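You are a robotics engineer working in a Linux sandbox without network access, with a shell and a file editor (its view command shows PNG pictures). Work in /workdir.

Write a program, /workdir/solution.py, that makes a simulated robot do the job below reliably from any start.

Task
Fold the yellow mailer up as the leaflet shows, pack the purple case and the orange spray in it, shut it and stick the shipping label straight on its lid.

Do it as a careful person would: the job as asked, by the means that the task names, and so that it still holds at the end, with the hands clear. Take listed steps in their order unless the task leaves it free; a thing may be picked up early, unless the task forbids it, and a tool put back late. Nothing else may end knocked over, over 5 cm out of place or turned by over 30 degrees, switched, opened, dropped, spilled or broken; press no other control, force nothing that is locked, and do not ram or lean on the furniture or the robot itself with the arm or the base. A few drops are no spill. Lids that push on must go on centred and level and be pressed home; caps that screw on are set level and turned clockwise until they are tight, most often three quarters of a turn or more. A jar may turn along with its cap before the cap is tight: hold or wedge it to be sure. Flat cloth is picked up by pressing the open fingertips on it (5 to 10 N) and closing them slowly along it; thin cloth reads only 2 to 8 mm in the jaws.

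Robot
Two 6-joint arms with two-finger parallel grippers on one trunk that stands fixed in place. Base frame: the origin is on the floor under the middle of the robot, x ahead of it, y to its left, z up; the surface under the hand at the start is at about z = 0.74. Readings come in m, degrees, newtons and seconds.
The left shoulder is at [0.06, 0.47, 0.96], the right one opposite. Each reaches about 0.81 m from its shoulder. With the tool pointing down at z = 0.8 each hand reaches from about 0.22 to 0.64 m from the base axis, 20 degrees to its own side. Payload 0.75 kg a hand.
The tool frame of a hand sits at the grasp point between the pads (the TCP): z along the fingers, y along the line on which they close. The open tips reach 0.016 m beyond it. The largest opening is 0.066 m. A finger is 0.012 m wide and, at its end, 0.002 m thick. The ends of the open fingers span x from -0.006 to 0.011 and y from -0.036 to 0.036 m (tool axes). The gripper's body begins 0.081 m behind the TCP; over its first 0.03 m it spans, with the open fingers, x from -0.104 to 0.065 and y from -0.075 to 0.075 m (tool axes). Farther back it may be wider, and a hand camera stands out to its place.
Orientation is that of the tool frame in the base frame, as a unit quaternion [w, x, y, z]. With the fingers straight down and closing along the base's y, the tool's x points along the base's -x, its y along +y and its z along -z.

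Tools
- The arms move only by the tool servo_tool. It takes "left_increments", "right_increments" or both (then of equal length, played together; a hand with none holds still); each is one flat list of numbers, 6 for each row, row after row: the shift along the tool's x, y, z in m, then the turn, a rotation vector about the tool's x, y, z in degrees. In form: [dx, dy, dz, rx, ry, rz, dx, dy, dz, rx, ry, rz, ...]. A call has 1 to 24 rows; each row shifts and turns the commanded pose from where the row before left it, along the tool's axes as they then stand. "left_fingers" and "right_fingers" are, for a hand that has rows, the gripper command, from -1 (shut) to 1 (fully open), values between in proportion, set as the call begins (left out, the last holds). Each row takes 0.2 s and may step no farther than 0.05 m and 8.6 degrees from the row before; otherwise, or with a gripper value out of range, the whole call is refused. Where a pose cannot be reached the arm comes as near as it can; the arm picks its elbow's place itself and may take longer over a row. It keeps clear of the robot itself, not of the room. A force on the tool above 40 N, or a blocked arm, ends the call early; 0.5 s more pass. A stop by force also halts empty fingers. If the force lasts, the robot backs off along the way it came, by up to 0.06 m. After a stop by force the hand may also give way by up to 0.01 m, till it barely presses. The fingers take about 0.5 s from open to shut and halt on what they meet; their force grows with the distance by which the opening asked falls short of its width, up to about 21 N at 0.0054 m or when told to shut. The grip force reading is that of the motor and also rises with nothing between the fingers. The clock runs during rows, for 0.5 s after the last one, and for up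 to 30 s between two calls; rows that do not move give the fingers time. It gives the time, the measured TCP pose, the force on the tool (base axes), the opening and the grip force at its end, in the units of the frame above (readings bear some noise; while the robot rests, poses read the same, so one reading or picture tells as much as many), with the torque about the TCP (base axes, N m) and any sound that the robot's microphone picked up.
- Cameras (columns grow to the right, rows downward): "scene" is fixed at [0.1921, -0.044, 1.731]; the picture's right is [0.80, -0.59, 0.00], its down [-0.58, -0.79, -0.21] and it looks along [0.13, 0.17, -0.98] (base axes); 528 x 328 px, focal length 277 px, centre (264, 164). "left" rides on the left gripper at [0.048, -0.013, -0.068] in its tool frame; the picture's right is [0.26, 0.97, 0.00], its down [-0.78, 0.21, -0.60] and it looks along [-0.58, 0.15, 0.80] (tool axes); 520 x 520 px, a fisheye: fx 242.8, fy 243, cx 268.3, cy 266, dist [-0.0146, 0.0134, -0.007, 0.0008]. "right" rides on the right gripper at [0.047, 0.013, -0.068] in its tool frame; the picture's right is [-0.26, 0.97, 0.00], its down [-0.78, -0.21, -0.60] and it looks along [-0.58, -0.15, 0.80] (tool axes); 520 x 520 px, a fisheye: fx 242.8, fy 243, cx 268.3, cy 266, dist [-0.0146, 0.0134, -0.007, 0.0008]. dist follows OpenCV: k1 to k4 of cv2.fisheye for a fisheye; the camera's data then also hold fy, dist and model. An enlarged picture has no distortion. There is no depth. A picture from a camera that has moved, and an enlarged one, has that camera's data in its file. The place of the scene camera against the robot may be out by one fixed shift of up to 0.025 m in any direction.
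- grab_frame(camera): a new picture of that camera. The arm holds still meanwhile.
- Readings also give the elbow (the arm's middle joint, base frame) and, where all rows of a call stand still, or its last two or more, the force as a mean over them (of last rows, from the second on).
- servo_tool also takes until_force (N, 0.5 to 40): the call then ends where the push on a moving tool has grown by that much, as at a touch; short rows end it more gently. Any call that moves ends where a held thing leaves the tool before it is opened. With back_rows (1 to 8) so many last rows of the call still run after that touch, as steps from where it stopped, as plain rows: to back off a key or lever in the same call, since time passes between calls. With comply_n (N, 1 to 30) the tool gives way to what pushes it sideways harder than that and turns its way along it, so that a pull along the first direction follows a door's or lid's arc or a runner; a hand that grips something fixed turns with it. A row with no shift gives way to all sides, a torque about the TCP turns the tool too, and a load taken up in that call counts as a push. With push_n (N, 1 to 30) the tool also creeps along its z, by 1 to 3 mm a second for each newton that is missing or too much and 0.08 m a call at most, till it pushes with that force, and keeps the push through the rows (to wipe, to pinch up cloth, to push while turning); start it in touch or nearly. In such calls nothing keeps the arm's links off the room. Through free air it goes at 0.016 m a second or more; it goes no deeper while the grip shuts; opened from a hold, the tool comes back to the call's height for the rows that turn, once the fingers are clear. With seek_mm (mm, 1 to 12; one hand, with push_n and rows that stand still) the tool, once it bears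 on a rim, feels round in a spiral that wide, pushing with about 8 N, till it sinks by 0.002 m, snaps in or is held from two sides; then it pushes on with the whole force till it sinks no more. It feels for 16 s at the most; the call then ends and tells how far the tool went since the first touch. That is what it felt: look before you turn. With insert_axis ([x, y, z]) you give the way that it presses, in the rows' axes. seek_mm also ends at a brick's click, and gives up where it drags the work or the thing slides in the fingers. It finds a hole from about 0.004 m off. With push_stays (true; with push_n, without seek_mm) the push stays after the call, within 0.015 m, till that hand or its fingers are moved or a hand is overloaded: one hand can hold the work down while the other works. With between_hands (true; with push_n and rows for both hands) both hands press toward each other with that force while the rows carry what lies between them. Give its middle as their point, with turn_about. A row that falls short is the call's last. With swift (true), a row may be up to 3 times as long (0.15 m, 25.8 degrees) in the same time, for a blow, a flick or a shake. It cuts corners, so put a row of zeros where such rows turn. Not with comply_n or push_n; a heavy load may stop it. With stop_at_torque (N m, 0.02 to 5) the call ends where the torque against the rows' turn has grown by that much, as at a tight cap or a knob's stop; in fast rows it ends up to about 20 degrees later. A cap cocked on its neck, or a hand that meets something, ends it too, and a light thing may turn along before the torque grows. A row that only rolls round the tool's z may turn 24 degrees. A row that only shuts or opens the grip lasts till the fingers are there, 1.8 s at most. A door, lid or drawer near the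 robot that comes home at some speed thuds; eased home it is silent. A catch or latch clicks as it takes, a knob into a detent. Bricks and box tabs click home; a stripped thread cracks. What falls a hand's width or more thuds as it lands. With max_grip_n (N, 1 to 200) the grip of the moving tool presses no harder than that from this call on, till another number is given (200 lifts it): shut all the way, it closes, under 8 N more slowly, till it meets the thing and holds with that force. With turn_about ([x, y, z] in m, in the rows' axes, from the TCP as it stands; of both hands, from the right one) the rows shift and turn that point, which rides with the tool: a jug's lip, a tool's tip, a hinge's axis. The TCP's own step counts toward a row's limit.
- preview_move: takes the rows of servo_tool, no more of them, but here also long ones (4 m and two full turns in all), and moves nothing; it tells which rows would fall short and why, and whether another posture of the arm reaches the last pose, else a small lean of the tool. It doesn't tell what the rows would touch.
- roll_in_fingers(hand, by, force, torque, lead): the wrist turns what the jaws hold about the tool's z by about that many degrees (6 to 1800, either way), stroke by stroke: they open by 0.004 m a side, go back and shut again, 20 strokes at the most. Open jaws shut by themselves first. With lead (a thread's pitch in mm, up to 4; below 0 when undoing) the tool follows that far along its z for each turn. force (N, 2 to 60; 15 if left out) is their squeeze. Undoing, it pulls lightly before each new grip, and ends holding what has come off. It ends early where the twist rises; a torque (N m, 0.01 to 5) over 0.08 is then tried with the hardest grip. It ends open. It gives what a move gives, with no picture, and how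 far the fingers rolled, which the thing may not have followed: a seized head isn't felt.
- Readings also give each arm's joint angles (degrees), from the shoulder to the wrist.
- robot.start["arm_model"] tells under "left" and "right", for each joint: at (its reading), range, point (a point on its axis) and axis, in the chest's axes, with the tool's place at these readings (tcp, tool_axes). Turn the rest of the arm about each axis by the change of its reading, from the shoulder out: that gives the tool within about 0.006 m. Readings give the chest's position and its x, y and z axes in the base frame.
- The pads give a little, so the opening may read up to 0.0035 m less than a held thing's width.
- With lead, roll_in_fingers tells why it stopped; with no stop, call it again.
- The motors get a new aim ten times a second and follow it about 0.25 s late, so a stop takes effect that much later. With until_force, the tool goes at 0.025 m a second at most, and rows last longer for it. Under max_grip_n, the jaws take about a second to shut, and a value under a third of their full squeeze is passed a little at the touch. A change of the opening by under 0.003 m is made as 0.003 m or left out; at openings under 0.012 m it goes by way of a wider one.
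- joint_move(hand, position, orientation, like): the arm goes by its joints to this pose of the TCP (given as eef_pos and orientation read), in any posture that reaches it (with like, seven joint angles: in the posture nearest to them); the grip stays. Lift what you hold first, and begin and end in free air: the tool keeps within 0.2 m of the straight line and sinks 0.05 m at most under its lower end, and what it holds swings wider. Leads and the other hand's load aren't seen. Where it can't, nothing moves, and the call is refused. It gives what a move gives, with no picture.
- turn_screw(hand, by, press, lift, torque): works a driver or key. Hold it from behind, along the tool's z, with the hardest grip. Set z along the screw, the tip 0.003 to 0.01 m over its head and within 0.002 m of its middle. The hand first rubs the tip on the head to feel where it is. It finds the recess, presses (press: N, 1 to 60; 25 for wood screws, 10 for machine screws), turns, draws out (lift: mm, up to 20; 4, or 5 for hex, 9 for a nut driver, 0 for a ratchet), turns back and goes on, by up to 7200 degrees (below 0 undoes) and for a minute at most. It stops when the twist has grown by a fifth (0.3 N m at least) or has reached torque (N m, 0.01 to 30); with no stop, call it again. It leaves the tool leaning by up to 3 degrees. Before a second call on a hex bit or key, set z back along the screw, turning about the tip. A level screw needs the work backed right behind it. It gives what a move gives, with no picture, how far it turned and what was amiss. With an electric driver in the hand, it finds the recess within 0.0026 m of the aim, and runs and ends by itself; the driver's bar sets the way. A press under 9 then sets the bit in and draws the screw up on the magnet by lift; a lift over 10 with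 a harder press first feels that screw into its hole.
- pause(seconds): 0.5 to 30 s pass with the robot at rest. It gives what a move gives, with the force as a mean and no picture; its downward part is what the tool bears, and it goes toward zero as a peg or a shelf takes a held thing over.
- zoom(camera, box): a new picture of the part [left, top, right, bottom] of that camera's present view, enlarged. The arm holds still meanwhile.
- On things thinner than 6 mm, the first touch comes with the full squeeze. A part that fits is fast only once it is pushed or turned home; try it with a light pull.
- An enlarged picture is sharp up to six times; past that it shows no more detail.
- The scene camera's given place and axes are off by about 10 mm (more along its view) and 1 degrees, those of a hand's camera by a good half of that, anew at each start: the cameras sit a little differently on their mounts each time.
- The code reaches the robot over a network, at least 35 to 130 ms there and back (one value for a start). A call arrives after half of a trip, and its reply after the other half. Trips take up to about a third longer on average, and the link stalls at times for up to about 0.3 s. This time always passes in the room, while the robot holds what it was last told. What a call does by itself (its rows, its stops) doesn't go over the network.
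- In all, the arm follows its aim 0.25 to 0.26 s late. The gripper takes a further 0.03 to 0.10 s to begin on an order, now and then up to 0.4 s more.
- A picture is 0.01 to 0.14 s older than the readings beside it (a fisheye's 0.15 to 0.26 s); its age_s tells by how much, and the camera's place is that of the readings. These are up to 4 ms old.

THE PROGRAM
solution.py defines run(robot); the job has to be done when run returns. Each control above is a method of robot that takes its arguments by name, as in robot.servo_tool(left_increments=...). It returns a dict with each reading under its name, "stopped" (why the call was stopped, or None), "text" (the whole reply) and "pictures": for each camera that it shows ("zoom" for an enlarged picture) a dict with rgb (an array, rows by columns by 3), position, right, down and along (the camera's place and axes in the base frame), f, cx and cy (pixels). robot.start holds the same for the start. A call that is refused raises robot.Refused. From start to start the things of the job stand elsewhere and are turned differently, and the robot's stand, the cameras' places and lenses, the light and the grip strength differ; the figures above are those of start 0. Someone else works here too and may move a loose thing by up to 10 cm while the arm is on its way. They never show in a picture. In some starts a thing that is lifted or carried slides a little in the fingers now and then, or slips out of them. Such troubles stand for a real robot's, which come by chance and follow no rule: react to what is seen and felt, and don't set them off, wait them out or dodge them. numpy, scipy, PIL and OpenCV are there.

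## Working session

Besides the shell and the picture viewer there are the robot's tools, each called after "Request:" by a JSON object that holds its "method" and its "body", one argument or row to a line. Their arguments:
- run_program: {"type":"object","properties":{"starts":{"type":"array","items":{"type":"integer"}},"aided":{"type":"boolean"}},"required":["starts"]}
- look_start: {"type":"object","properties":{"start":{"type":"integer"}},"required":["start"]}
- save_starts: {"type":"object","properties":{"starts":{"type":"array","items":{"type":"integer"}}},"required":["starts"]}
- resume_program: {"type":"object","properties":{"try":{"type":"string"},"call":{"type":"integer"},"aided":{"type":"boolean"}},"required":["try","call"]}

Start 0 reads:
clock: 0.0
left_eef_pos: [0.3953, 0.3462, 1.0582]
left_orientation: [-0.005, 0.001, 1.0, 0.003]
left_ft_force: [-0.3, 0.2, -0.8]
left_wrist_torque: [-0.01, -0.03, -0.02]
left_opening: 0.066
left_grip_force: 0.2
left_joint angles: [20.3, 0.1, 0.0, 90.3, -0.1, 90.3, 20.2]
left_elbow: [0.1159, 0.449, 1.2599]
right_eef_pos: [0.3508, -0.0443, 0.9578]
right_orientation: [-0.004, 0.0, 1.0, -0.006]
right_ft_force: [0.1, 0.1, 0.2]
right_wrist_torque: [0.02, -0.03, -0.01]
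right_opening: 0.066
right_grip_force: 0.1
right_joint angles: [55.7, 34.4, 0.0, 58.7, 0.0, 87.7, 55.7]
right_elbow: [0.1829, -0.2889, 1.174]
chest position: [0.0, -0.0, 0.96]
chest axes: [[1.0, 0.0, 0.0], [0.0, 1.0, 0.0], [0.0, 0.0, 1.0]]
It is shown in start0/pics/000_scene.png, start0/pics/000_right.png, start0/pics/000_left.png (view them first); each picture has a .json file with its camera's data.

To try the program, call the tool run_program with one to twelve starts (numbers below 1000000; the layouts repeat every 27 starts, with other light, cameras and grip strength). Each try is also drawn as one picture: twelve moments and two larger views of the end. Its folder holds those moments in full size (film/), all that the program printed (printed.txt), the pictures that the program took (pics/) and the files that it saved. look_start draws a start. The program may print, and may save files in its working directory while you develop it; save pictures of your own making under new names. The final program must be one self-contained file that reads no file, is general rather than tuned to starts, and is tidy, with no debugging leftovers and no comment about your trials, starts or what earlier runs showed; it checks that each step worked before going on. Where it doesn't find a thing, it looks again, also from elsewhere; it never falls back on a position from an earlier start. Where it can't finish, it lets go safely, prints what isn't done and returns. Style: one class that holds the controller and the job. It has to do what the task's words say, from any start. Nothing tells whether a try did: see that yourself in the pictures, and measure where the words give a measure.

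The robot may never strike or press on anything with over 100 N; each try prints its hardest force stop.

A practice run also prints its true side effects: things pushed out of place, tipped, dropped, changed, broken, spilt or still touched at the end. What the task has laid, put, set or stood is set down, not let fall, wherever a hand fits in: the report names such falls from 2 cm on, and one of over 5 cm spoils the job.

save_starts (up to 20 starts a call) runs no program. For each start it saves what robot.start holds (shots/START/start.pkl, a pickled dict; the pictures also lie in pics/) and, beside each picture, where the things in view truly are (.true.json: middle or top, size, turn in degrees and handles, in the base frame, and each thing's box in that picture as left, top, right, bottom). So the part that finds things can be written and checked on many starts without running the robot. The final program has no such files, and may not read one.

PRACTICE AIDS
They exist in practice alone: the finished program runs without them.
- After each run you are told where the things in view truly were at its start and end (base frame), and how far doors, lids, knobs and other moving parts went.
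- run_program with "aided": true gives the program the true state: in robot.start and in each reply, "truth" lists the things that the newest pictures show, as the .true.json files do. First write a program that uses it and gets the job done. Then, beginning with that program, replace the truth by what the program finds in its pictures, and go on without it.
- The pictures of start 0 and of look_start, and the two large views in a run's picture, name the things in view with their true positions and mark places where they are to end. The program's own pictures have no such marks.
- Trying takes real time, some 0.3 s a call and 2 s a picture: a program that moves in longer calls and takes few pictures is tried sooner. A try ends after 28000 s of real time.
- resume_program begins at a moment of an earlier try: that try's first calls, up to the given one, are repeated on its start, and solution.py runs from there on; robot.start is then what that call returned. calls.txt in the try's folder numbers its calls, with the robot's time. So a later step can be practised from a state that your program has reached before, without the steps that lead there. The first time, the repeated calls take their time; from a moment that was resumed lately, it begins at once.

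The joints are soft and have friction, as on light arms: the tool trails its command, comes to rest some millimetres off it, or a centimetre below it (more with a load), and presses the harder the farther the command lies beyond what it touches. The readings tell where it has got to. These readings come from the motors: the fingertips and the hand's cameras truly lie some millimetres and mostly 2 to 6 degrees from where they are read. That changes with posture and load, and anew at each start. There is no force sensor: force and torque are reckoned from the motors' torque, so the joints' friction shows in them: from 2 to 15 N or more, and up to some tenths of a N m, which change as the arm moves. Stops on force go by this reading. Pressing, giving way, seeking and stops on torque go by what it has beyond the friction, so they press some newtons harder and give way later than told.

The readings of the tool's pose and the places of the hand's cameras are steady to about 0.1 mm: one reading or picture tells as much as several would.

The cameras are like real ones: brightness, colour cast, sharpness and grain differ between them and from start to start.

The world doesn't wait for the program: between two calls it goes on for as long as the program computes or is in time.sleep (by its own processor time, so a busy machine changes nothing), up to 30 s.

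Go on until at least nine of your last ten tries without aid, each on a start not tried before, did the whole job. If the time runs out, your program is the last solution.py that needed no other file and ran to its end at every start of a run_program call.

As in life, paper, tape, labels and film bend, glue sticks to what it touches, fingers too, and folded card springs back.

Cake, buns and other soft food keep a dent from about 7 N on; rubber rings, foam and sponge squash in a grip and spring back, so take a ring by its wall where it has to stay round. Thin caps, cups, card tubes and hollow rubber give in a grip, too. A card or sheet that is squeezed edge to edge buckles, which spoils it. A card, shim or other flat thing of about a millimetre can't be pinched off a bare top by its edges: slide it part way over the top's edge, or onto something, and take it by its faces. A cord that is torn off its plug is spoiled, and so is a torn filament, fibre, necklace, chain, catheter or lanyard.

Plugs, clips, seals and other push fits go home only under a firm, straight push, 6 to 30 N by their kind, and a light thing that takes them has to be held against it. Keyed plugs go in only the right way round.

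```bash
cd /workdir; ls -laR . | head -60; cat start0/pics/*.json; nproc; free -g; python3 -V; pip list 2>/dev/null
```

```text
.:
total 16
drwxr-xr-x  4 agent agent 4096 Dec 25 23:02 .
drwxr-xr-x 22 root  root  4096 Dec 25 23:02 ..
drwxr-xr-x  2 agent agent 4096 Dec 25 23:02 pics
drwxr-xr-x  3 agent agent 4096 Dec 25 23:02 start0

./pics:
total 8
drwxr-xr-x 2 agent agent 4096 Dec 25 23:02 .
drwxr-xr-x 4 agent agent 4096 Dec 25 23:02 ..

./start0:
total 12
drwxr-xr-x 3 agent agent 4096 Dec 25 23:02 .
drwxr-xr-x 4 agent agent 4096 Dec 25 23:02 ..
drwxr-xr-x 2 agent agent 4096 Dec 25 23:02 pics

./start0/pics:
total 988
drwxr-xr-x 2 agent agent   4096 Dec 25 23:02 .
drwxr-xr-x 3 agent agent   4096 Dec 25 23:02 ..
-rw-r--r-- 1 agent agent    274 Jan  1  1970 000_left.json
-rw-r--r-- 1 agent agent 359663 Jan  1  1970 000_left.png
-rw-r--r-- 1 agent agent    276 Jan  1  1970 000_right.json
-rw-r--r-- 1 agent agent 330682 Jan  1  1970 000_right.png
-rw-r--r-- 1 agent agent    195 Jan  1  1970 000_scene.json
-rw-r--r-- 1 agent agent 298486 Jan  1  1970 000_scene.png
{"position": [0.3483, 0.3328, 1.1252], "right": [-0.2556, 0.9668, 0.0093], "down": [0.7822, 0.2011, 0.5897], "along": [0.5683, 0.1579, -0.8075], "f": 242.8, "cx": 268.3, "cy": 266.0, "fy": 243.0, "dist": [-0.0146, 0.0134, -0.007, 0.0008], "model": "fisheye", "age_s": 0.212}{"position": [0.3018, -0.0313, 1.027], "right": [0.2558, 0.9667, -0.0121], "down": [0.7798, -0.1989, 0.5935], "along": [0.5714, -0.1613, -0.8047], "f": 242.8, "cx": 268.3, "cy": 266.0, "fy": 243.0, "dist": [-0.0146, 0.0134, -0.007, 0.0008], "model": "fisheye", "age_s": 0.193}{"position": [0.1921, -0.044, 1.731], "right": [0.8038, -0.595, 0.0], "down": [-0.5815, -0.7856, -0.2113], "along": [0.1257, 0.1698, -0.9774], "f": 277.2, "cx": 264.0, "cy":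 164.0, "age_s": 0.08}2
               total        used        free      shared  buff/cache   available
Mem:               3           0           3           0           0           3
Swap:              0           0           0
Python 3.13.15
```

View /workdir/start0/pics/000_scene.png

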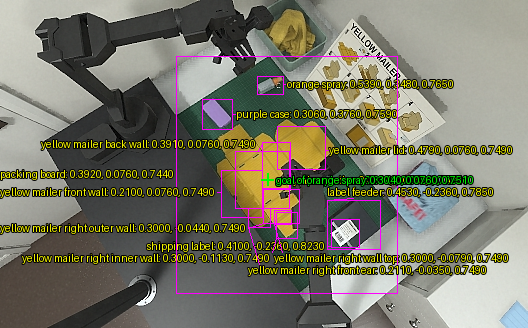

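View /workdir/start0/pics/000_right.png

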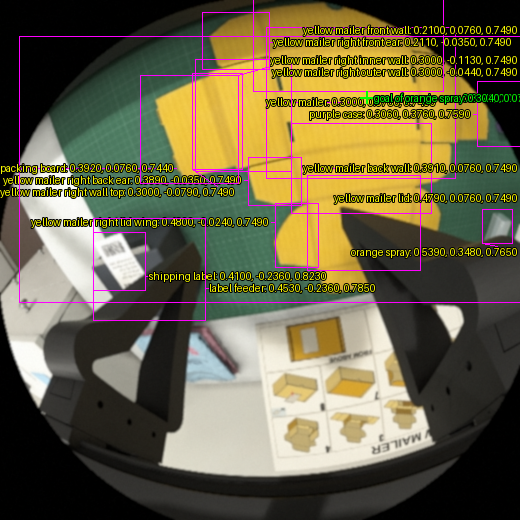

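View /workdir/start0/pics/000_left.png

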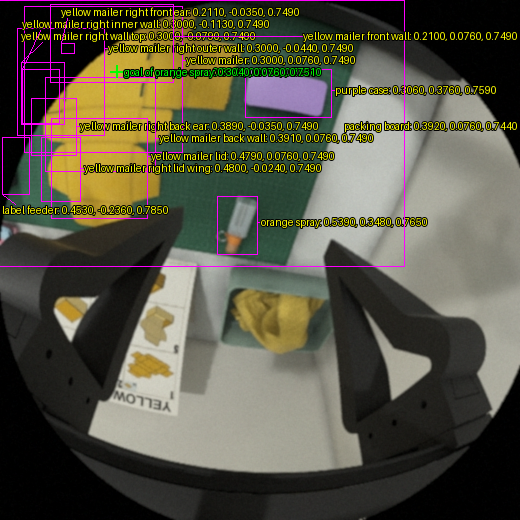

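Request:
{"method": "save_starts", "body": {
  "starts": [0,1,2,3,4,5,6,7,8,9,10,11,12,13,14,15,16,17,18,19]
}}

```text
shots/0: start.pkl, pics/000_scene.true.json, pics/000_right.true.json, pics/000_left.true.json
shots/1: start.pkl, pics/000_scene.true.json, pics/000_right.true.json, pics/000_left.true.json
shots/2: start.pkl, pics/000_scene.true.json, pics/000_right.true.json, pics/000_left.true.json
shots/3: start.pkl, pics/000_scene.true.json, pics/000_right.true.json, pics/000_left.true.json
shots/4: start.pkl, pics/000_scene.true.json, pics/000_right.true.json, pics/000_left.true.json
shots/5: start.pkl, pics/000_scene.true.json, pics/000_right.true.json, pics/000_left.true.json
shots/6: start.pkl, pics/000_scene.true.json, pics/000_right.true.json, pics/000_left.true.json
shots/7: start.pkl, pics/000_scene.true.json, pics/000_right.true.json, pics/000_left.true.json
shots/8: start.pkl, pics/000_scene.true.json, pics/000_right.true.json, pics/000_left.true.json
shots/9: start.pkl, pics/000_scene.true.json, pics/000_right.true.json, pics/000_left.true.json
shots/10: start.pkl, pics/000_scene.true.json, pics/000_right.true.json, pics/000_left.true.json
shots/11: start.pkl, pics/000_scene.true.json, pics/000_right.true.json, pics/000_left.true.json
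shots/12: start.pkl, pics/000_scene.true.json, pics/000_right.true.json, pics/000_left.true.json
shots/13: start.pkl, pics/000_scene.true.json, pics/000_right.true.json, pics/000_left.true.json
shots/14: start.pkl, pics/000_scene.true.json, pics/000_right.true.json, pics/000_left.true.json
shots/15: start.pkl, pics/000_scene.true.json, pics/000_right.true.json, pics/000_left.true.json
shots/16: start.pkl, pics/000_scene.true.json, pics/000_right.true.json, pics/000_left.true.json
shots/17: start.pkl, pics/000_scene.true.json, pics/000_right.true.json, pics/000_left.true.json
shots/18: start.pkl, pics/000_scene.true.json, pics/000_right.true.json, pics/000_left.true.json
shots/19: start.pkl, pics/000_scene.true.json, pics/000_right.true.json, pics/000_left.true.json
```

```bash
cd /workdir; python3 -c "
import numpy, scipy, PIL, cv2
print(numpy.__version__, scipy.__version__, PIL.__version__, cv2.__version__)
try:
    import matplotlib; print(matplotlib.__version__)
except Exception as e: print(e)
"; ls shots shots/0 shots/0/pics
```

```text
2.3.5 1.16.1 12.3.0 4.12.0
No module named 'matplotlib'
shots:
0
1
10
11
12
13
14
15
16
17
18
19
2
3
4
5
6
7
8
9

shots/0:
pics
start.pkl

shots/0/pics:
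000_left.json
000_left.png
000_left.true.json
000_right.json
000_right.png
000_right.true.json
000_scene.json
000_scene.png
000_scene.true.json
```

Request:
{"method": "save_starts", "body": {
  "starts": [20,21,22,23,24,25,26]
}}

```text
shots/20: start.pkl, pics/000_scene.true.json, pics/000_right.true.json, pics/000_left.true.json
shots/21: start.pkl, pics/000_scene.true.json, pics/000_right.true.json, pics/000_left.true.json
shots/22: start.pkl, pics/000_scene.true.json, pics/000_right.true.json, pics/000_left.true.json
shots/23: start.pkl, pics/000_scene.true.json, pics/000_right.true.json, pics/000_left.true.json
shots/24: start.pkl, pics/000_scene.true.json, pics/000_right.true.json, pics/000_left.true.json
shots/25: start.pkl, pics/000_scene.true.json, pics/000_right.true.json, pics/000_left.true.json
shots/26: start.pkl, pics/000_scene.true.json, pics/000_right.true.json, pics/000_left.true.json
```

```bash
cd /workdir; cat shots/0/pics/000_scene.true.json; echo; python3 -c "
import pickle
d=pickle.load(open('shots/0/start.pkl','rb'))
for k,v in d.items():
    if k=='pictures':
        for c,p in v.items(): print(c,{a:(b if a!='rgb' else b.shape) for a,b in p.items()})
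    else: print(k,':',v)
"
```

```text
{"time_s": 0.0, "things": [{"name": "yellow mailer", "centre": [0.3, 0.076, 0.749], "size": [0.176, 0.118, 0.003], "yaw": -90.0, "tilt": 0, "foot_top_z": [0.748, 0.751], "box": [235, 151, 289, 208]}, {"name": "purple case", "centre": [0.306, 0.376, 0.759], "size": [0.056, 0.112, 0.022], "yaw": -174.0, "tilt": 0, "foot_top_z": [0.748, 0.77], "box": [202, 99, 232, 129]}, {"name": "yellow mailer inside", "top": [0.304, 0.076, 0.751], "size": [0.132, 0.091], "yaw": -90.0}, {"name": "orange spray", "centre": [0.539, 0.348, 0.765], "size": [0.049, 0.102, 0.034], "yaw": -96.0, "tilt": 0, "foot_top_z": [0.748, 0.782], "box": [257, 76, 283, 94]}, {"name": "shipping label", "centre": [0.41, -0.236, 0.823], "size": [0.05, 0.08, 0.0], "yaw": -90.0, "tilt": 0, "foot_top_z": [0.822, 0.824], "box": [331, 219, 359, 247]}, {"name": "yellow mailer right back ear", "centre": [0.389, -0.035, 0.749], "handles": [[0.385, -0.056, 0.749]], "moves": "turns", "axis": [-1.0, 0.0, 0.0], "pivot": [0.391, -0.009, 0.749], "now": 0.0, "shut_open": [90.0, 0.0]}, {"name": "yellow mailer right outer wall", "centre": [0.3, -0.044, 0.749], "moves": "turns", "axis": [-1.0, 0.0, 0.0], "pivot": [0.3, -0.012, 0.749], "now": 0.0, "shut_open": [90.0, 0.0], "box": [263, 189, 299, 223]}, {"name": "yellow mailer right wall top", "centre": [0.3, -0.079, 0.749], "moves": "turns", "axis": [-1.0, 0.0, 0.0], "pivot": [0.3, -0.075, 0.749], "now": -0.0, "shut_open": [90.0, 0.0], "box": [274, 210, 291, 224]}, {"name": "yellow mailer right inner wall", "centre": [0.3, -0.113, 0.749], "handles": [[0.3, -0.136, 0.749]], "moves": "turns", "axis": [-1.0, 0.0, 0.0], "pivot": [0.3, -0.082, 0.749], "now": -0.0, "shut_open": [90.0, 0.0], "box": [276, 212, 297, 238]}, {"name": "yellow mailer back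 wall", "centre": [0.391, 0.076, 0.749], "moves": "turns", "axis": [0.0, -1.0, 0.0], "pivot": [0.359, 0.076, 0.749], "now": -0.0, "shut_open": [90.0, 0.0], "box": [262, 142, 290, 188]}, {"name": "packing board", "centre": [0.392, 0.076, 0.744], "size": [0.78, 0.45, 0.008], "yaw": -90.0, "tilt": 0, "foot_top_z": [0.74, 0.748], "box": [176, 56, 397, 293]}, {"name": "yellow mailer right lid wing", "centre": [0.48, -0.024, 0.749], "handles": [[0.492, -0.047, 0.749]], "moves": "turns", "axis": [-1.0, 0.0, 0.0], "pivot": [0.478, -0.001, 0.749], "now": 0.0, "shut_open": [90.0, 0.0]}, {"name": "yellow mailer right front ear", "centre": [0.211, -0.035, 0.749], "handles": [[0.215, -0.056, 0.749]], "moves": "turns", "axis": [-1.0, 0.0, 0.0], "pivot": [0.209, -0.009, 0.749], "now": -0.0, "shut_open": [90.0, 0.0], "box": [248, 208, 270, 227]}, {"name": "yellow mailer lid", "centre": [0.479, 0.076, 0.749], "moves": "turns", "axis": [0.0, -1.0, 0.0], "pivot": [0.422, 0.076, 0.749], "now": 0.0, "shut_open": [90.0, 0.0], "box": [277, 126, 325, 169]}, {"name": "yellow mailer front wall", "centre": [0.21, 0.076, 0.749], "moves": "turns", "axis": [0.0, 1.0, 0.0], "pivot": [0.241, 0.076, 0.749], "now": 0.0, "shut_open": [90.0, 0.0], "box": [221, 170, 262, 217]}, {"name": "label feeder", "centre": [0.453, -0.236, 0.785], "size": [0.12, 0.118, 0.075], "yaw": -90.0, "tilt": 0, "foot_top_z": [0.748, 0.823], "box": [327, 200, 380, 249]}]}
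stopped : None
text : clock: 0.0
left_eef_pos: [0.3953, 0.3462, 1.0582]
left_orientation: [-0.005, 0.001, 1.0, 0.003]
left_ft_force: [-0.3, 0.2, -0.8]
left_wrist_torque: [-0.01, -0.03, -0.02]
left_opening: 0.066
left_grip_force: 0.2
left_joint angles: [20.3, 0.1, 0.0, 90.3, -0.1, 90.3, 20.2]
left_elbow: [0.1159, 0.449, 1.2599]
right_eef_pos: [0.3508, -0.0443, 0.9578]
right_orientation: [-0.004, 0.0, 1.0, -0.006]
right_ft_force: [0.1, 0.1, 0.2]
right_wrist_torque: [0.02, -0.03, -0.01]
right_opening: 0.066
right_grip_force: 0.1
right_joint angles: [55.7, 34.4, 0.0, 58.7, 0.0, 87.7, 55.7]
right_elbow: [0.1829, -0.2889, 1.174]
chest position: [0.0, -0.0, 0.96]
chest axes: [[1.0, 0.0, 0.0], [0.0, 1.0, 0.0], [0.0, 0.0, 1.0]]
clock : 0.0
left_eef_pos : [0.3953, 0.3462, 1.0582]
left_orientation : [-0.005, 0.001, 1.0, 0.003]
left_ft_force : [-0.3, 0.2, -0.8]
left_wrist_torque : [-0.01, -0.03, -0.02]
left_opening : 0.066
left_grip_force : 0.2
left_joint angles : [20.3, 0.1, 0.0, 90.3, -0.1, 90.3, 20.2]
left_elbow : [0.1159, 0.449, 1.2599]
right_eef_pos : [0.3508, -0.0443, 0.9578]
right_orientation : [-0.004, 0.0, 1.0, -0.006]
right_ft_force : [0.1, 0.1, 0.2]
right_wrist_torque : [0.02, -0.03, -0.01]
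right_opening : 0.066
right_grip_force : 0.1
right_joint angles : [55.7, 34.4, 0.0, 58.7, 0.0, 87.7, 55.7]
right_elbow : [0.1829, -0.2889, 1.174]
chest position : [0.0, -0.0, 0.96]
chest axes : [[1.0, 0.0, 0.0], [0.0, 1.0, 0.0], [0.0, 0.0, 1.0]]
scene {'position': array([ 0.1921, -0.044 ,  1.731 ]), 'right': array([ 0.8038, -0.595 ,  0.    ]), 'down': array([-0.5815, -0.7856, -0.2113]), 'along': array([ 0.1257,  0.1698, -0.9774]), 'f': 277.2, 'cx': 264.0, 'cy': 164.0, 'age_s': 0.08, 'rgb': (328, 528, 3)}
right {'position': array([ 0.3018, -0.0313,  1.027 ]), 'right': array([ 0.2558,  0.9667, -0.0121]), 'down': array([ 0.7798, -0.1989,  0.5935]), 'along': array([ 0.5714, -0.1613, -0.8047]), 'f': 242.8, 'cx': 268.3, 'cy': 266.0, 'fy': 243.0, 'dist': array([-0.0146,  0.0134, -0.007 ,  0.0008]), 'model': 'fisheye', 'age_s': 0.193, 'rgb': (520, 520, 3)}
left {'position': array([0.3483, 0.3328, 1.1252]), 'right': array([-0.2556,  0.9668,  0.0093]), 'down': array([0.7822, 0.2011, 0.5897]), 'along': array([ 0.5683,  0.1579, -0.8075]), 'f': 242.8, 'cx': 268.3, 'cy': 266.0, 'fy': 243.0, 'dist': array([-0.0146,  0.0134, -0.007 ,  0.0008]), 'model': 'fisheye', 'age_s': 0.212, 'rgb': (520, 520, 3)}
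arm_model : {'left': {'at': [20.3, 0.09, 0.0, 90.32, -0.07, 90.3, 20.21], 'range': [[-175.0, 175.0], [-104.0, 70.0], [0.0, 0.0], [2.0, 178.0], [-175.0, 175.0], [-105.0, 126.0], [-175.0, 175.0]], 'point': [[0.06, 0.47, -0.048], [0.06, 0.47, 0.0], [0.06, 0.47, 0.0], [0.1163, 0.4492, 0.2999], [0.3039, 0.3798, 0.2985], [0.3977, 0.3451, 0.2977], [0.3965, 0.3456, 0.193]], 'axis': [[0.0, 0.0, -1.0], [0.347, 0.9379, 0.0], [0.0, 0.0, 0.0], [0.347, 0.9379, 0.0], [-0.9378, 0.347, 0.0072], [0.347, 0.9379, 0.0012], [0.0113, -0.0055, 0.9999]], 'slides': [False, False, False, False, False, False, False], 'tcp': [0.3955, 0.3462, 0.098], 'tool_axes': [[-0.9999, 0.0009, 0.0105], [0.0009, 1.0, 0.0054], [-0.0105, 0.0055, -0.9999]]}, 'right': {'at': [55.69, 34.41, 0.0, 58.71, -0.04, 87.67, 55.65], 'range': [[-175.0, 175.0], [-104.0, 70.0], [0.0, 0.0], [2.0, 178.0], [-175.0, 175.0], [-105.0, 126.0], [-175.0, 175.0]], 'point': [[0.06, -0.47, -0.0481], [0.06, -0.47, 0.0], [0.06, -0.47, 0.0], [0.1832, -0.2894, 0.2139], [0.2958, -0.1244, 0.203], [0.3521, -0.042, 0.1975], [0.3514, -0.0432, 0.0928]], 'axis': [[0.0, 0.0, 1.0], [-0.826, 0.5637, 0.0], [0.0, 0.0, 0.0], [-0.826, 0.5637, 0.0], [0.5628, 0.8248, -0.0544], [-0.826, 0.5636, -0.0007], [-0.0072, -0.0117, -0.9999]], 'slides': [False, False, False, False, False, False, False], 'tcp': [0.3507, -0.0443, -0.0022], 'tool_axes': [[-1.0, 0.0002, 0.0064], [0.0001, 0.9999, -0.0117], [-0.0064, -0.0117, -0.9999]]}}
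```

```bash
cd /workdir; python3 -c "
import json,pickle,glob
for s in range(27):
    T={}
    for c in ['scene','left','right']:
        for t in json.load(open(f'shots/{s}/pics/000_{c}.true.json'))['things']: T[t['name']]=t
    d=pickle.load(open(f'shots/{s}/start.pkl','rb'))
    print('---',s, d['left_eef_pos'],d['right_eef_pos'], d['chest position'], d['pictures']['scene']['position'],d['pictures']['scene']['f'],d['pictures']['scene']['rgb'].shape)
    for n,t in T.items():
        if 'moves' not in t: print('  ',n,t.get('centre',t.get('top')),t['size'],t['yaw'])
" | head -250
```

```text
--- 0 [0.3953, 0.3462, 1.0582] [0.3508, -0.0443, 0.9578] [0.0, -0.0, 0.96] [ 0.1921 -0.044   1.731 ] 277.2 (328, 528, 3)
   yellow mailer [0.3, 0.076, 0.749] [0.176, 0.118, 0.003] -90.0
   purple case [0.306, 0.376, 0.759] [0.056, 0.112, 0.022] -174.0
   yellow mailer inside [0.304, 0.076, 0.751] [0.132, 0.091] -90.0
   orange spray [0.539, 0.348, 0.765] [0.049, 0.102, 0.034] -96.0
   shipping label [0.41, -0.236, 0.823] [0.05, 0.08, 0.0] -90.0
   packing board [0.392, 0.076, 0.744] [0.78, 0.45, 0.008] -90.0
   label feeder [0.453, -0.236, 0.785] [0.12, 0.118, 0.075] -90.0
--- 1 [0.3931, 0.3911, 1.0184] [0.2896, -0.0101, 1.0336] [-0.0, -0.0001, 0.9601] [-0.0482 -0.4402  1.8767] 450.6 (328, 528, 3)
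   yellow mailer [0.3, 0.076, 0.749] [0.176, 0.118, 0.003] -90.0
   purple case [0.345, 0.369, 0.759] [0.056, 0.112, 0.022] 180.0
   yellow mailer inside [0.304, 0.076, 0.751] [0.132, 0.091] -90.0
   orange spray [0.531, 0.421, 0.765] [0.049, 0.102, 0.034] 62.0
   shipping label [0.41, -0.236, 0.823] [0.05, 0.08, 0.0] -90.0
   packing board [0.392, 0.076, 0.744] [0.78, 0.45, 0.008] -90.0
--- 2 [0.4388, 0.3651, 1.0429] [0.3524, -0.0289, 0.9572] [-0.0002, -0.0002, 0.96] [-5.0000e-04 -5.8380e-01  1.8362e+00] 450.6 (328, 528, 3)
   yellow mailer [0.3, 0.076, 0.749] [0.176, 0.118, 0.003] -90.0
   purple case [0.307, 0.372, 0.759] [0.056, 0.112, 0.022] -17.0
   yellow mailer inside [0.304, 0.076, 0.751] [0.132, 0.091] -90.0
   orange spray [0.541, 0.451, 0.765] [0.049, 0.102, 0.034] -10.0
   shipping label [0.41, -0.236, 0.823] [0.05, 0.08, 0.0] -90.0
   packing board [0.392, 0.076, 0.744] [0.78, 0.45, 0.008] -90.0
   label feeder [0.453, -0.236, 0.785] [0.12, 0.118, 0.075] -90.0
--- 3 [0.349, 0.4563, 1.0369] [0.2887, 0.0264, 0.9957] [-0.0001, 0.0001, 0.9601] [-0.3264 -0.5094  2.2119] 450.6 (328, 528, 3)
   yellow mailer [0.3, 0.126, 0.749] [0.176, 0.118, 0.003] -90.0
   purple case [0.412, 0.466, 0.759] [0.056, 0.112, 0.022] -26.0
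   yellow mailer inside [0.304, 0.126, 0.751] [0.132, 0.091] -90.0
   orange spray [0.546, 0.51, 0.765] [0.049, 0.102, 0.034] -14.0
   shipping label [0.41, -0.186, 0.823] [0.05, 0.08, 0.0] -90.0
   packing board [0.392, 0.126, 0.744] [0.78, 0.45, 0.008] -90.0
--- 4 [0.374, 0.3293, 1.0568] [0.2881, -0.0297, 1.0068] [0.0, -0.0001, 0.9602] [-0.3582 -1.3597  2.217 ] 450.6 (328, 528, 3)
   yellow mailer [0.3, 0.076, 0.749] [0.176, 0.118, 0.003] -90.0
   purple case [0.411, 0.387, 0.759] [0.056, 0.112, 0.022] 146.0
   yellow mailer inside [0.304, 0.076, 0.751] [0.132, 0.091] -90.0
   orange spray [0.527, 0.39, 0.765] [0.049, 0.102, 0.034] -176.0
   shipping label [0.41, -0.236, 0.823] [0.05, 0.08, 0.0] -90.0
   packing board [0.392, 0.076, 0.744] [0.78, 0.45, 0.008] -90.0
--- 5 [0.35, 0.4254, 1.009] [0.3534, -0.0085, 0.9564] [0.0, 0.0, 0.9599] [-0.0517 -0.9509  1.99  ] 450.6 (328, 528, 3)
   yellow mailer [0.3, 0.126, 0.749] [0.176, 0.118, 0.003] -90.0
   purple case [0.414, 0.505, 0.759] [0.056, 0.112, 0.022] 116.0
   yellow mailer inside [0.304, 0.126, 0.751] [0.132, 0.091] -90.0
   orange spray [0.539, 0.398, 0.765] [0.049, 0.102, 0.034] -96.0
   shipping label [0.41, -0.186, 0.823] [0.05, 0.08, 0.0] -90.0
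   packing board [0.392, 0.126, 0.744] [0.78, 0.45, 0.008] -90.0
   label feeder [0.453, -0.186, 0.785] [0.12, 0.118, 0.075] -90.0
--- 6 [0.4011, 0.4347, 0.9818] [0.2897, 0.0071, 1.006] [-0.0001, -0.0001, 0.9601] [-0.0853 -0.6498  1.6595] 450.6 (328, 528, 3)
   yellow mailer [0.3, 0.126, 0.749] [0.176, 0.118, 0.003] -90.0
   purple case [0.486, 0.502, 0.759] [0.056, 0.112, 0.022] 137.0
   yellow mailer inside [0.304, 0.126, 0.751] [0.132, 0.091] -90.0
   orange spray [0.539, 0.399, 0.765] [0.049, 0.102, 0.034] -96.0
   shipping label [0.41, -0.186, 0.823] [0.05, 0.08, 0.0] -90.0
   packing board [0.392, 0.126, 0.744] [0.78, 0.45, 0.008] -90.0
--- 7 [0.441, 0.3694, 1.003] [0.2863, -0.0437, 1.0207] [-0.0001, -0.0, 0.9599] [-0.1396 -0.6404  1.6872] 450.6 (328, 528, 3)
   yellow mailer [0.3, 0.076, 0.749] [0.176, 0.118, 0.003] -90.0
   purple case [0.36, 0.369, 0.759] [0.056, 0.112, 0.022] 19.0
   yellow mailer inside [0.304, 0.076, 0.751] [0.132, 0.091] -90.0
   orange spray [0.539, 0.348, 0.765] [0.049, 0.102, 0.034] -96.0
   shipping label [0.41, -0.236, 0.823] [0.05, 0.08, 0.0] -90.0
   packing board [0.392, 0.076, 0.744] [0.78, 0.45, 0.008] -90.0
--- 8 [0.3345, 0.3827, 0.9819] [0.2873, 0.0327, 0.9567] [0.0001, 0.0, 0.9599] [-0.3261 -0.6524  2.072 ] 450.6 (328, 528, 3)
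   yellow mailer [0.3, 0.176, 0.749] [0.176, 0.118, 0.003] -90.0
   purple case [0.331, 0.505, 0.759] [0.056, 0.112, 0.022] 106.0
   yellow mailer inside [0.304, 0.176, 0.751] [0.132, 0.091] -90.0
   orange spray [0.537, 0.471, 0.765] [0.049, 0.102, 0.034] 31.0
   shipping label [0.41, -0.136, 0.823] [0.05, 0.08, 0.0] -90.0
--- 9 [0.3261, 0.2615, 1.0868] [0.3534, -0.0074, 0.9567] [-0.0, -0.0, 0.96] [ 0.3021 -0.6264  1.3276] 390.5 (328, 528, 3)
   yellow mailer [0.3, 0.076, 0.749] [0.176, 0.118, 0.003] -90.0
   purple case [0.351, 0.37, 0.759] [0.056, 0.112, 0.022] 83.0
   yellow mailer inside [0.304, 0.076, 0.751] [0.132, 0.091] -90.0
   orange spray [0.539, 0.348, 0.765] [0.049, 0.102, 0.034] -96.0
   shipping label [0.41, -0.236, 0.823] [0.05, 0.08, 0.0] -90.0
   packing board [0.392, 0.076, 0.744] [0.78, 0.45, 0.008] -90.0
--- 10 [0.3629, 0.4195, 1.0598] [0.3537, 0.0046, 0.9564] [-0.0, 0.0001, 0.96] [-0.1207 -0.9393  1.9499] 450.6 (328, 528, 3)
   yellow mailer [0.35, 0.126, 0.749] [0.176, 0.118, 0.003] -90.0
   purple case [0.416, 0.429, 0.759] [0.056, 0.112, 0.022] 64.0
   yellow mailer inside [0.354, 0.126, 0.751] [0.132, 0.091] -90.0
   orange spray [0.572, 0.485, 0.765] [0.049, 0.102, 0.034] 80.0
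   shipping label [0.46, -0.186, 0.823] [0.05, 0.08, 0.0] -90.0
   packing board [0.442, 0.126, 0.744] [0.78, 0.45, 0.008] -90.0
   label feeder [0.503, -0.186, 0.785] [0.12, 0.118, 0.075] -90.0
--- 11 [0.4351, 0.3966, 1.0596] [0.3538, -0.0047, 0.957] [0.0, 0.0001, 0.9601] [ 0.3015 -0.6041  1.3088] 409.4 (328, 528, 3)
   yellow mailer [0.3, 0.126, 0.749] [0.176, 0.118, 0.003] -90.0
   purple case [0.316, 0.395, 0.759] [0.056, 0.112, 0.022] -76.0
   yellow mailer inside [0.304, 0.126, 0.751] [0.132, 0.091] -90.0
   orange spray [0.539, 0.398, 0.765] [0.049, 0.102, 0.034] -96.0
   shipping label [0.41, -0.186, 0.823] [0.05, 0.08, 0.0] -90.0
   packing board [0.392, 0.126, 0.744] [0.78, 0.45, 0.008] -90.0
   label feeder [0.453, -0.186, 0.785] [0.12, 0.118, 0.075] -90.0
--- 12 [0.3535, 0.3883, 1.0108] [0.3504, -0.0468, 0.9581] [0.0002, 0.0001, 0.96] [-0.0845 -0.4482  1.8709] 450.6 (328, 528, 3)
   yellow mailer [0.3, 0.076, 0.749] [0.176, 0.118, 0.003] -90.0
   purple case [0.326, 0.393, 0.759] [0.056, 0.112, 0.022] 115.0
   yellow mailer inside [0.304, 0.076, 0.751] [0.132, 0.091] -90.0
   orange spray [0.539, 0.349, 0.765] [0.049, 0.102, 0.034] -96.0
   shipping label [0.41, -0.236, 0.823] [0.05, 0.08, 0.0] -90.0
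   packing board [0.392, 0.076, 0.744] [0.78, 0.45, 0.008] -90.0
   label feeder [0.453, -0.236, 0.785] [0.12, 0.118, 0.075] -90.0
--- 13 [0.4342, 0.3805, 1.0031] [0.3533, 0.0144, 0.9563] [-0.0, -0.0002, 0.9598] [ 0.1403 -0.089   1.7429] 286.4 (328, 528, 3)
   yellow mailer [0.25, 0.076, 0.749] [0.176, 0.118, 0.003] -90.0
   purple case [0.445, 0.456, 0.759] [0.056, 0.112, 0.022] -8.0
   yellow mailer inside [0.254, 0.076, 0.751] [0.132, 0.091] -90.0
   orange spray [0.489, 0.348, 0.765] [0.049, 0.102, 0.034] -96.0
   shipping label [0.36, -0.236, 0.823] [0.05, 0.08, 0.0] -90.0
   packing board [0.342, 0.076, 0.744] [0.78, 0.45, 0.008] -90.0
--- 14 [0.4335, 0.3614, 1.0534] [0.3535, 0.0017, 0.9568] [-0.0001, 0.0001, 0.96] [-0.2925 -0.6138  2.1751] 450.6 (328, 528, 3)
   yellow mailer [0.3, 0.076, 0.749] [0.176, 0.118, 0.003] -90.0
   purple case [0.374, 0.408, 0.759] [0.056, 0.112, 0.022] 171.0
   yellow mailer inside [0.304, 0.076, 0.751] [0.132, 0.091] -90.0
   orange spray [0.539, 0.349, 0.765] [0.049, 0.102, 0.034] -96.0
   shipping label [0.41, -0.236, 0.823] [0.05, 0.08, 0.0] -90.0
   packing board [0.392, 0.076, 0.744] [0.78, 0.45, 0.008] -90.0
--- 15 [0.3956, 0.3623, 0.991] [0.3534, 0.0086, 0.9561] [0.0, -0.0001, 0.9598] [-0.2992 -0.5403  1.6732] 450.6 (328, 528, 3)
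   yellow mailer [0.3, 0.076, 0.749] [0.176, 0.118, 0.003] -90.0
   purple case [0.395, 0.433, 0.759] [0.056, 0.112, 0.022] -93.0
   yellow mailer inside [0.304, 0.076, 0.751] [0.132, 0.091] -90.0
   orange spray [0.539, 0.449, 0.765] [0.049, 0.102, 0.034] 26.0
   shipping label [0.41, -0.236, 0.823] [0.05, 0.08, 0.0] -90.0
   packing board [0.392, 0.076, 0.744] [0.78, 0.45, 0.008] -90.0
--- 16 [0.3875, 0.4054, 1.0357] [0.3499, -0.0521, 0.9579] [0.0001, 0.0, 0.96] [0.2383 0.11   1.7458] 331.2 (328, 528, 3)
   yellow mailer [0.3, 0.076, 0.749] [0.176, 0.118, 0.003] -90.0
   purple case [0.408, 0.438, 0.759] [0.056, 0.112, 0.022] -70.0
   yellow mailer inside [0.304, 0.076, 0.751] [0.132, 0.091] -90.0
   orange spray [0.537, 0.373, 0.765] [0.049, 0.102, 0.034] 25.0
   shipping label [0.41, -0.236, 0.823] [0.05, 0.08, 0.0] -90.0
   packing board [0.392, 0.076, 0.744] [0.78, 0.45, 0.008] -90.0
   label feeder [0.453, -0.236, 0.785] [0.12, 0.118, 0.075] -90.0
--- 17 [0.3424, 0.4658, 0.9826] [0.2874, 0.0355, 0.9572] [-0.0001, -0.0001, 0.96] [-0.1095 -0.295   1.4295] 448.4 (328, 528, 3)
   yellow mailer [0.3, 0.126, 0.749] [0.176, 0.118, 0.003] -90.0
   purple case [0.386, 0.447, 0.759] [0.056, 0.112, 0.022] -78.0
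   yellow mailer inside [0.304, 0.126, 0.751] [0.132, 0.091] -90.0
   orange spray [0.539, 0.399, 0.765] [0.049, 0.102, 0.034] -96.0
   shipping label [0.41, -0.186, 0.823] [0.05, 0.08, 0.0] -90.0
   packing board [0.392, 0.126, 0.744] [0.78, 0.45, 0.008] -90.0
--- 18 [0.3573, 0.3504, 0.9985] [0.29, -0.0021, 1.0389] [0.0002, 0.0, 0.9599] [-0.1852 -0.5962  1.6846] 450.6 (328, 528, 3)
   yellow mailer [0.3, 0.076, 0.749] [0.176, 0.118, 0.003] -90.0
   purple case [0.467, 0.449, 0.759] [0.056, 0.112, 0.022] 133.0
   yellow mailer inside [0.304, 0.076, 0.751] [0.132, 0.091] -90.0
   orange spray [0.539, 0.348, 0.765] [0.049, 0.102, 0.034] -96.0
   shipping label [0.41, -0.236, 0.823] [0.05, 0.08, 0.0] -90.0
--- 19 [0.4027, 0.3896, 1.0312] [0.3537, 0.0041, 0.9812] [-0.0, 0.0001, 0.9599] [-0.1724 -0.4627  1.7994] 450.6 (328, 528, 3)
   yellow mailer [0.3, 0.076, 0.749] [0.176, 0.118, 0.003] -90.0
   purple case [0.363, 0.372, 0.759] [0.056, 0.112, 0.022] -87.0
   yellow mailer inside [0.304, 0.076, 0.751] [0.132, 0.091] -90.0
   orange spray [0.539, 0.348, 0.765] [0.049, 0.102, 0.034] -96.0
   shipping label [0.41, -0.236, 0.823] [0.05, 0.08, 0.0] -90.0
   packing board [0.392, 0.076, 0.744] [0.78, 0.45, 0.008] -90.0
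--- 20 [0.4245, 0.3394, 1.0111] [0.2863, -0.0464, 1.0245] [-0.0001, -0.0, 0.96] [-0.4392 -0.6259  2.0811] 450.6 (328, 528, 3)
   yellow mailer [0.3, 0.076, 0.749] [0.176, 0.118, 0.003] -90.0
   purple case [0.403, 0.45, 0.759] [0.056, 0.112, 0.022] -135.0
   yellow mailer inside [0.304, 0.076, 0.751] [0.132, 0.091] -90.0
   orange spray [0.539, 0.349, 0.765] [0.049, 0.102, 0.034] -96.0
   shipping label [0.41, -0.236, 0.823] [0.05, 0.08, 0.0] -90.0
--- 21 [0.3224, 0.479, 1.0257] [0.2868, 0.0383, 0.9576] [0.0001, -0.0001, 0.9601] [ 0.1906 -0.0261  1.7241] 272.9 (328, 528, 3)
   yellow mailer [0.25, 0.176, 0.749] [0.176, 0.118, 0.003] -90.0
   purple case [0.341, 0.502, 0.759] [0.056, 0.112, 0.022] -169.0
   yellow mailer inside [0.254, 0.176, 0.751] [0.132, 0.091] -90.0
   orange spray [0.489, 0.449, 0.765] [0.049, 0.102, 0.034] -96.0
   shipping label [0.36, -0.136, 0.823] [0.05, 0.08, 0.0] -90.0
   packing board [0.342, 0.176, 0.744] [0.78, 0.45, 0.008] -90.0
   label feeder [0.403, -0.136, 0.785] [0.12, 0.118, 0.075] -90.0
--- 22 [0.3299, 0.2573, 1.0581] [0.2856, -0.0515, 1.0179] [-0.0002, -0.0002, 0.9601] [-0.3642 -0.6111  2.1273] 450.6 (328, 528, 3)
   yellow mailer [0.297, 0.087, 0.749] [0.176, 0.118, 0.003] -90.0
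   purple case [0.444, 0.285, 0.759] [0.056, 0.112, 0.022] 88.0
   yellow mailer inside [0.301, 0.087, 0.751] [0.132, 0.091] -90.0
   orange spray [0.519, 0.436, 0.765] [0.049, 0.102, 0.034] 104.0
   shipping label [0.406, -0.226, 0.823] [0.05, 0.08, 0.0] -90.0
--- 23 [0.4398, 0.3752, 1.0706] [0.3513, -0.0391, 0.9572] [-0.0001, -0.0, 0.9603] [ 0.1923 -0.4286  1.5335] 319.6 (328, 528, 3)
   yellow mailer [0.249, 0.081, 0.749] [0.176, 0.118, 0.003] -90.0
   purple case [0.438, 0.457, 0.759] [0.056, 0.112, 0.022] 78.0
   yellow mailer inside [0.253, 0.081, 0.751] [0.132, 0.091] -90.0
   orange spray [0.489, 0.353, 0.765] [0.049, 0.102, 0.034] -96.0
   shipping label [0.359, -0.232, 0.823] [0.05, 0.08, 0.0] -90.0
   packing board [0.341, 0.08, 0.744] [0.78, 0.45, 0.008] -90.0
   label feeder [0.402, -0.232, 0.785] [0.12, 0.118, 0.075] -90.0
--- 24 [0.3103, 0.4741, 0.9951] [0.3958, -0.4702, 1.0365] [-0.0001, -0.0001, 0.96] [-0.2439 -0.5481  1.4221] 450.6 (328, 528, 3)
   yellow mailer [0.25, 0.126, 0.749] [0.176, 0.118, 0.003] -90.0
   purple case [0.359, 0.489, 0.759] [0.056, 0.112, 0.022] 33.0
   yellow mailer inside [0.254, 0.126, 0.751] [0.132, 0.091] -90.0
   orange spray [0.489, 0.398, 0.765] [0.049, 0.102, 0.034] -96.0
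   shipping label [0.36, -0.186, 0.823] [0.05, 0.08, 0.0] -90.0Traceback (most recent call last):
  File "<string>", line 10, in <module>
    if 'moves' not in t: print('  ',n,t.get('centre',t.get('top')),t['size'],t['yaw'])
                                                                   ~^^^^^^^^
KeyError: 'size'
```

```bash
cd /workdir; mkdir -p tmp; python3 -c "
from PIL import Image
import pickle
W=Image.new('RGB',(528*3,328*3))
for k in range(3):
  for s in range(9):
    d=pickle.load(open(f'shots/{s+9*k}/start.pkl','rb'))
    W.paste(Image.fromarray(d['pictures']['scene']['rgb']),((s%3)*528,(s//3)*328))
  W.save(f'tmp/sc{k}.png')
"
```

```text
(no output)
```

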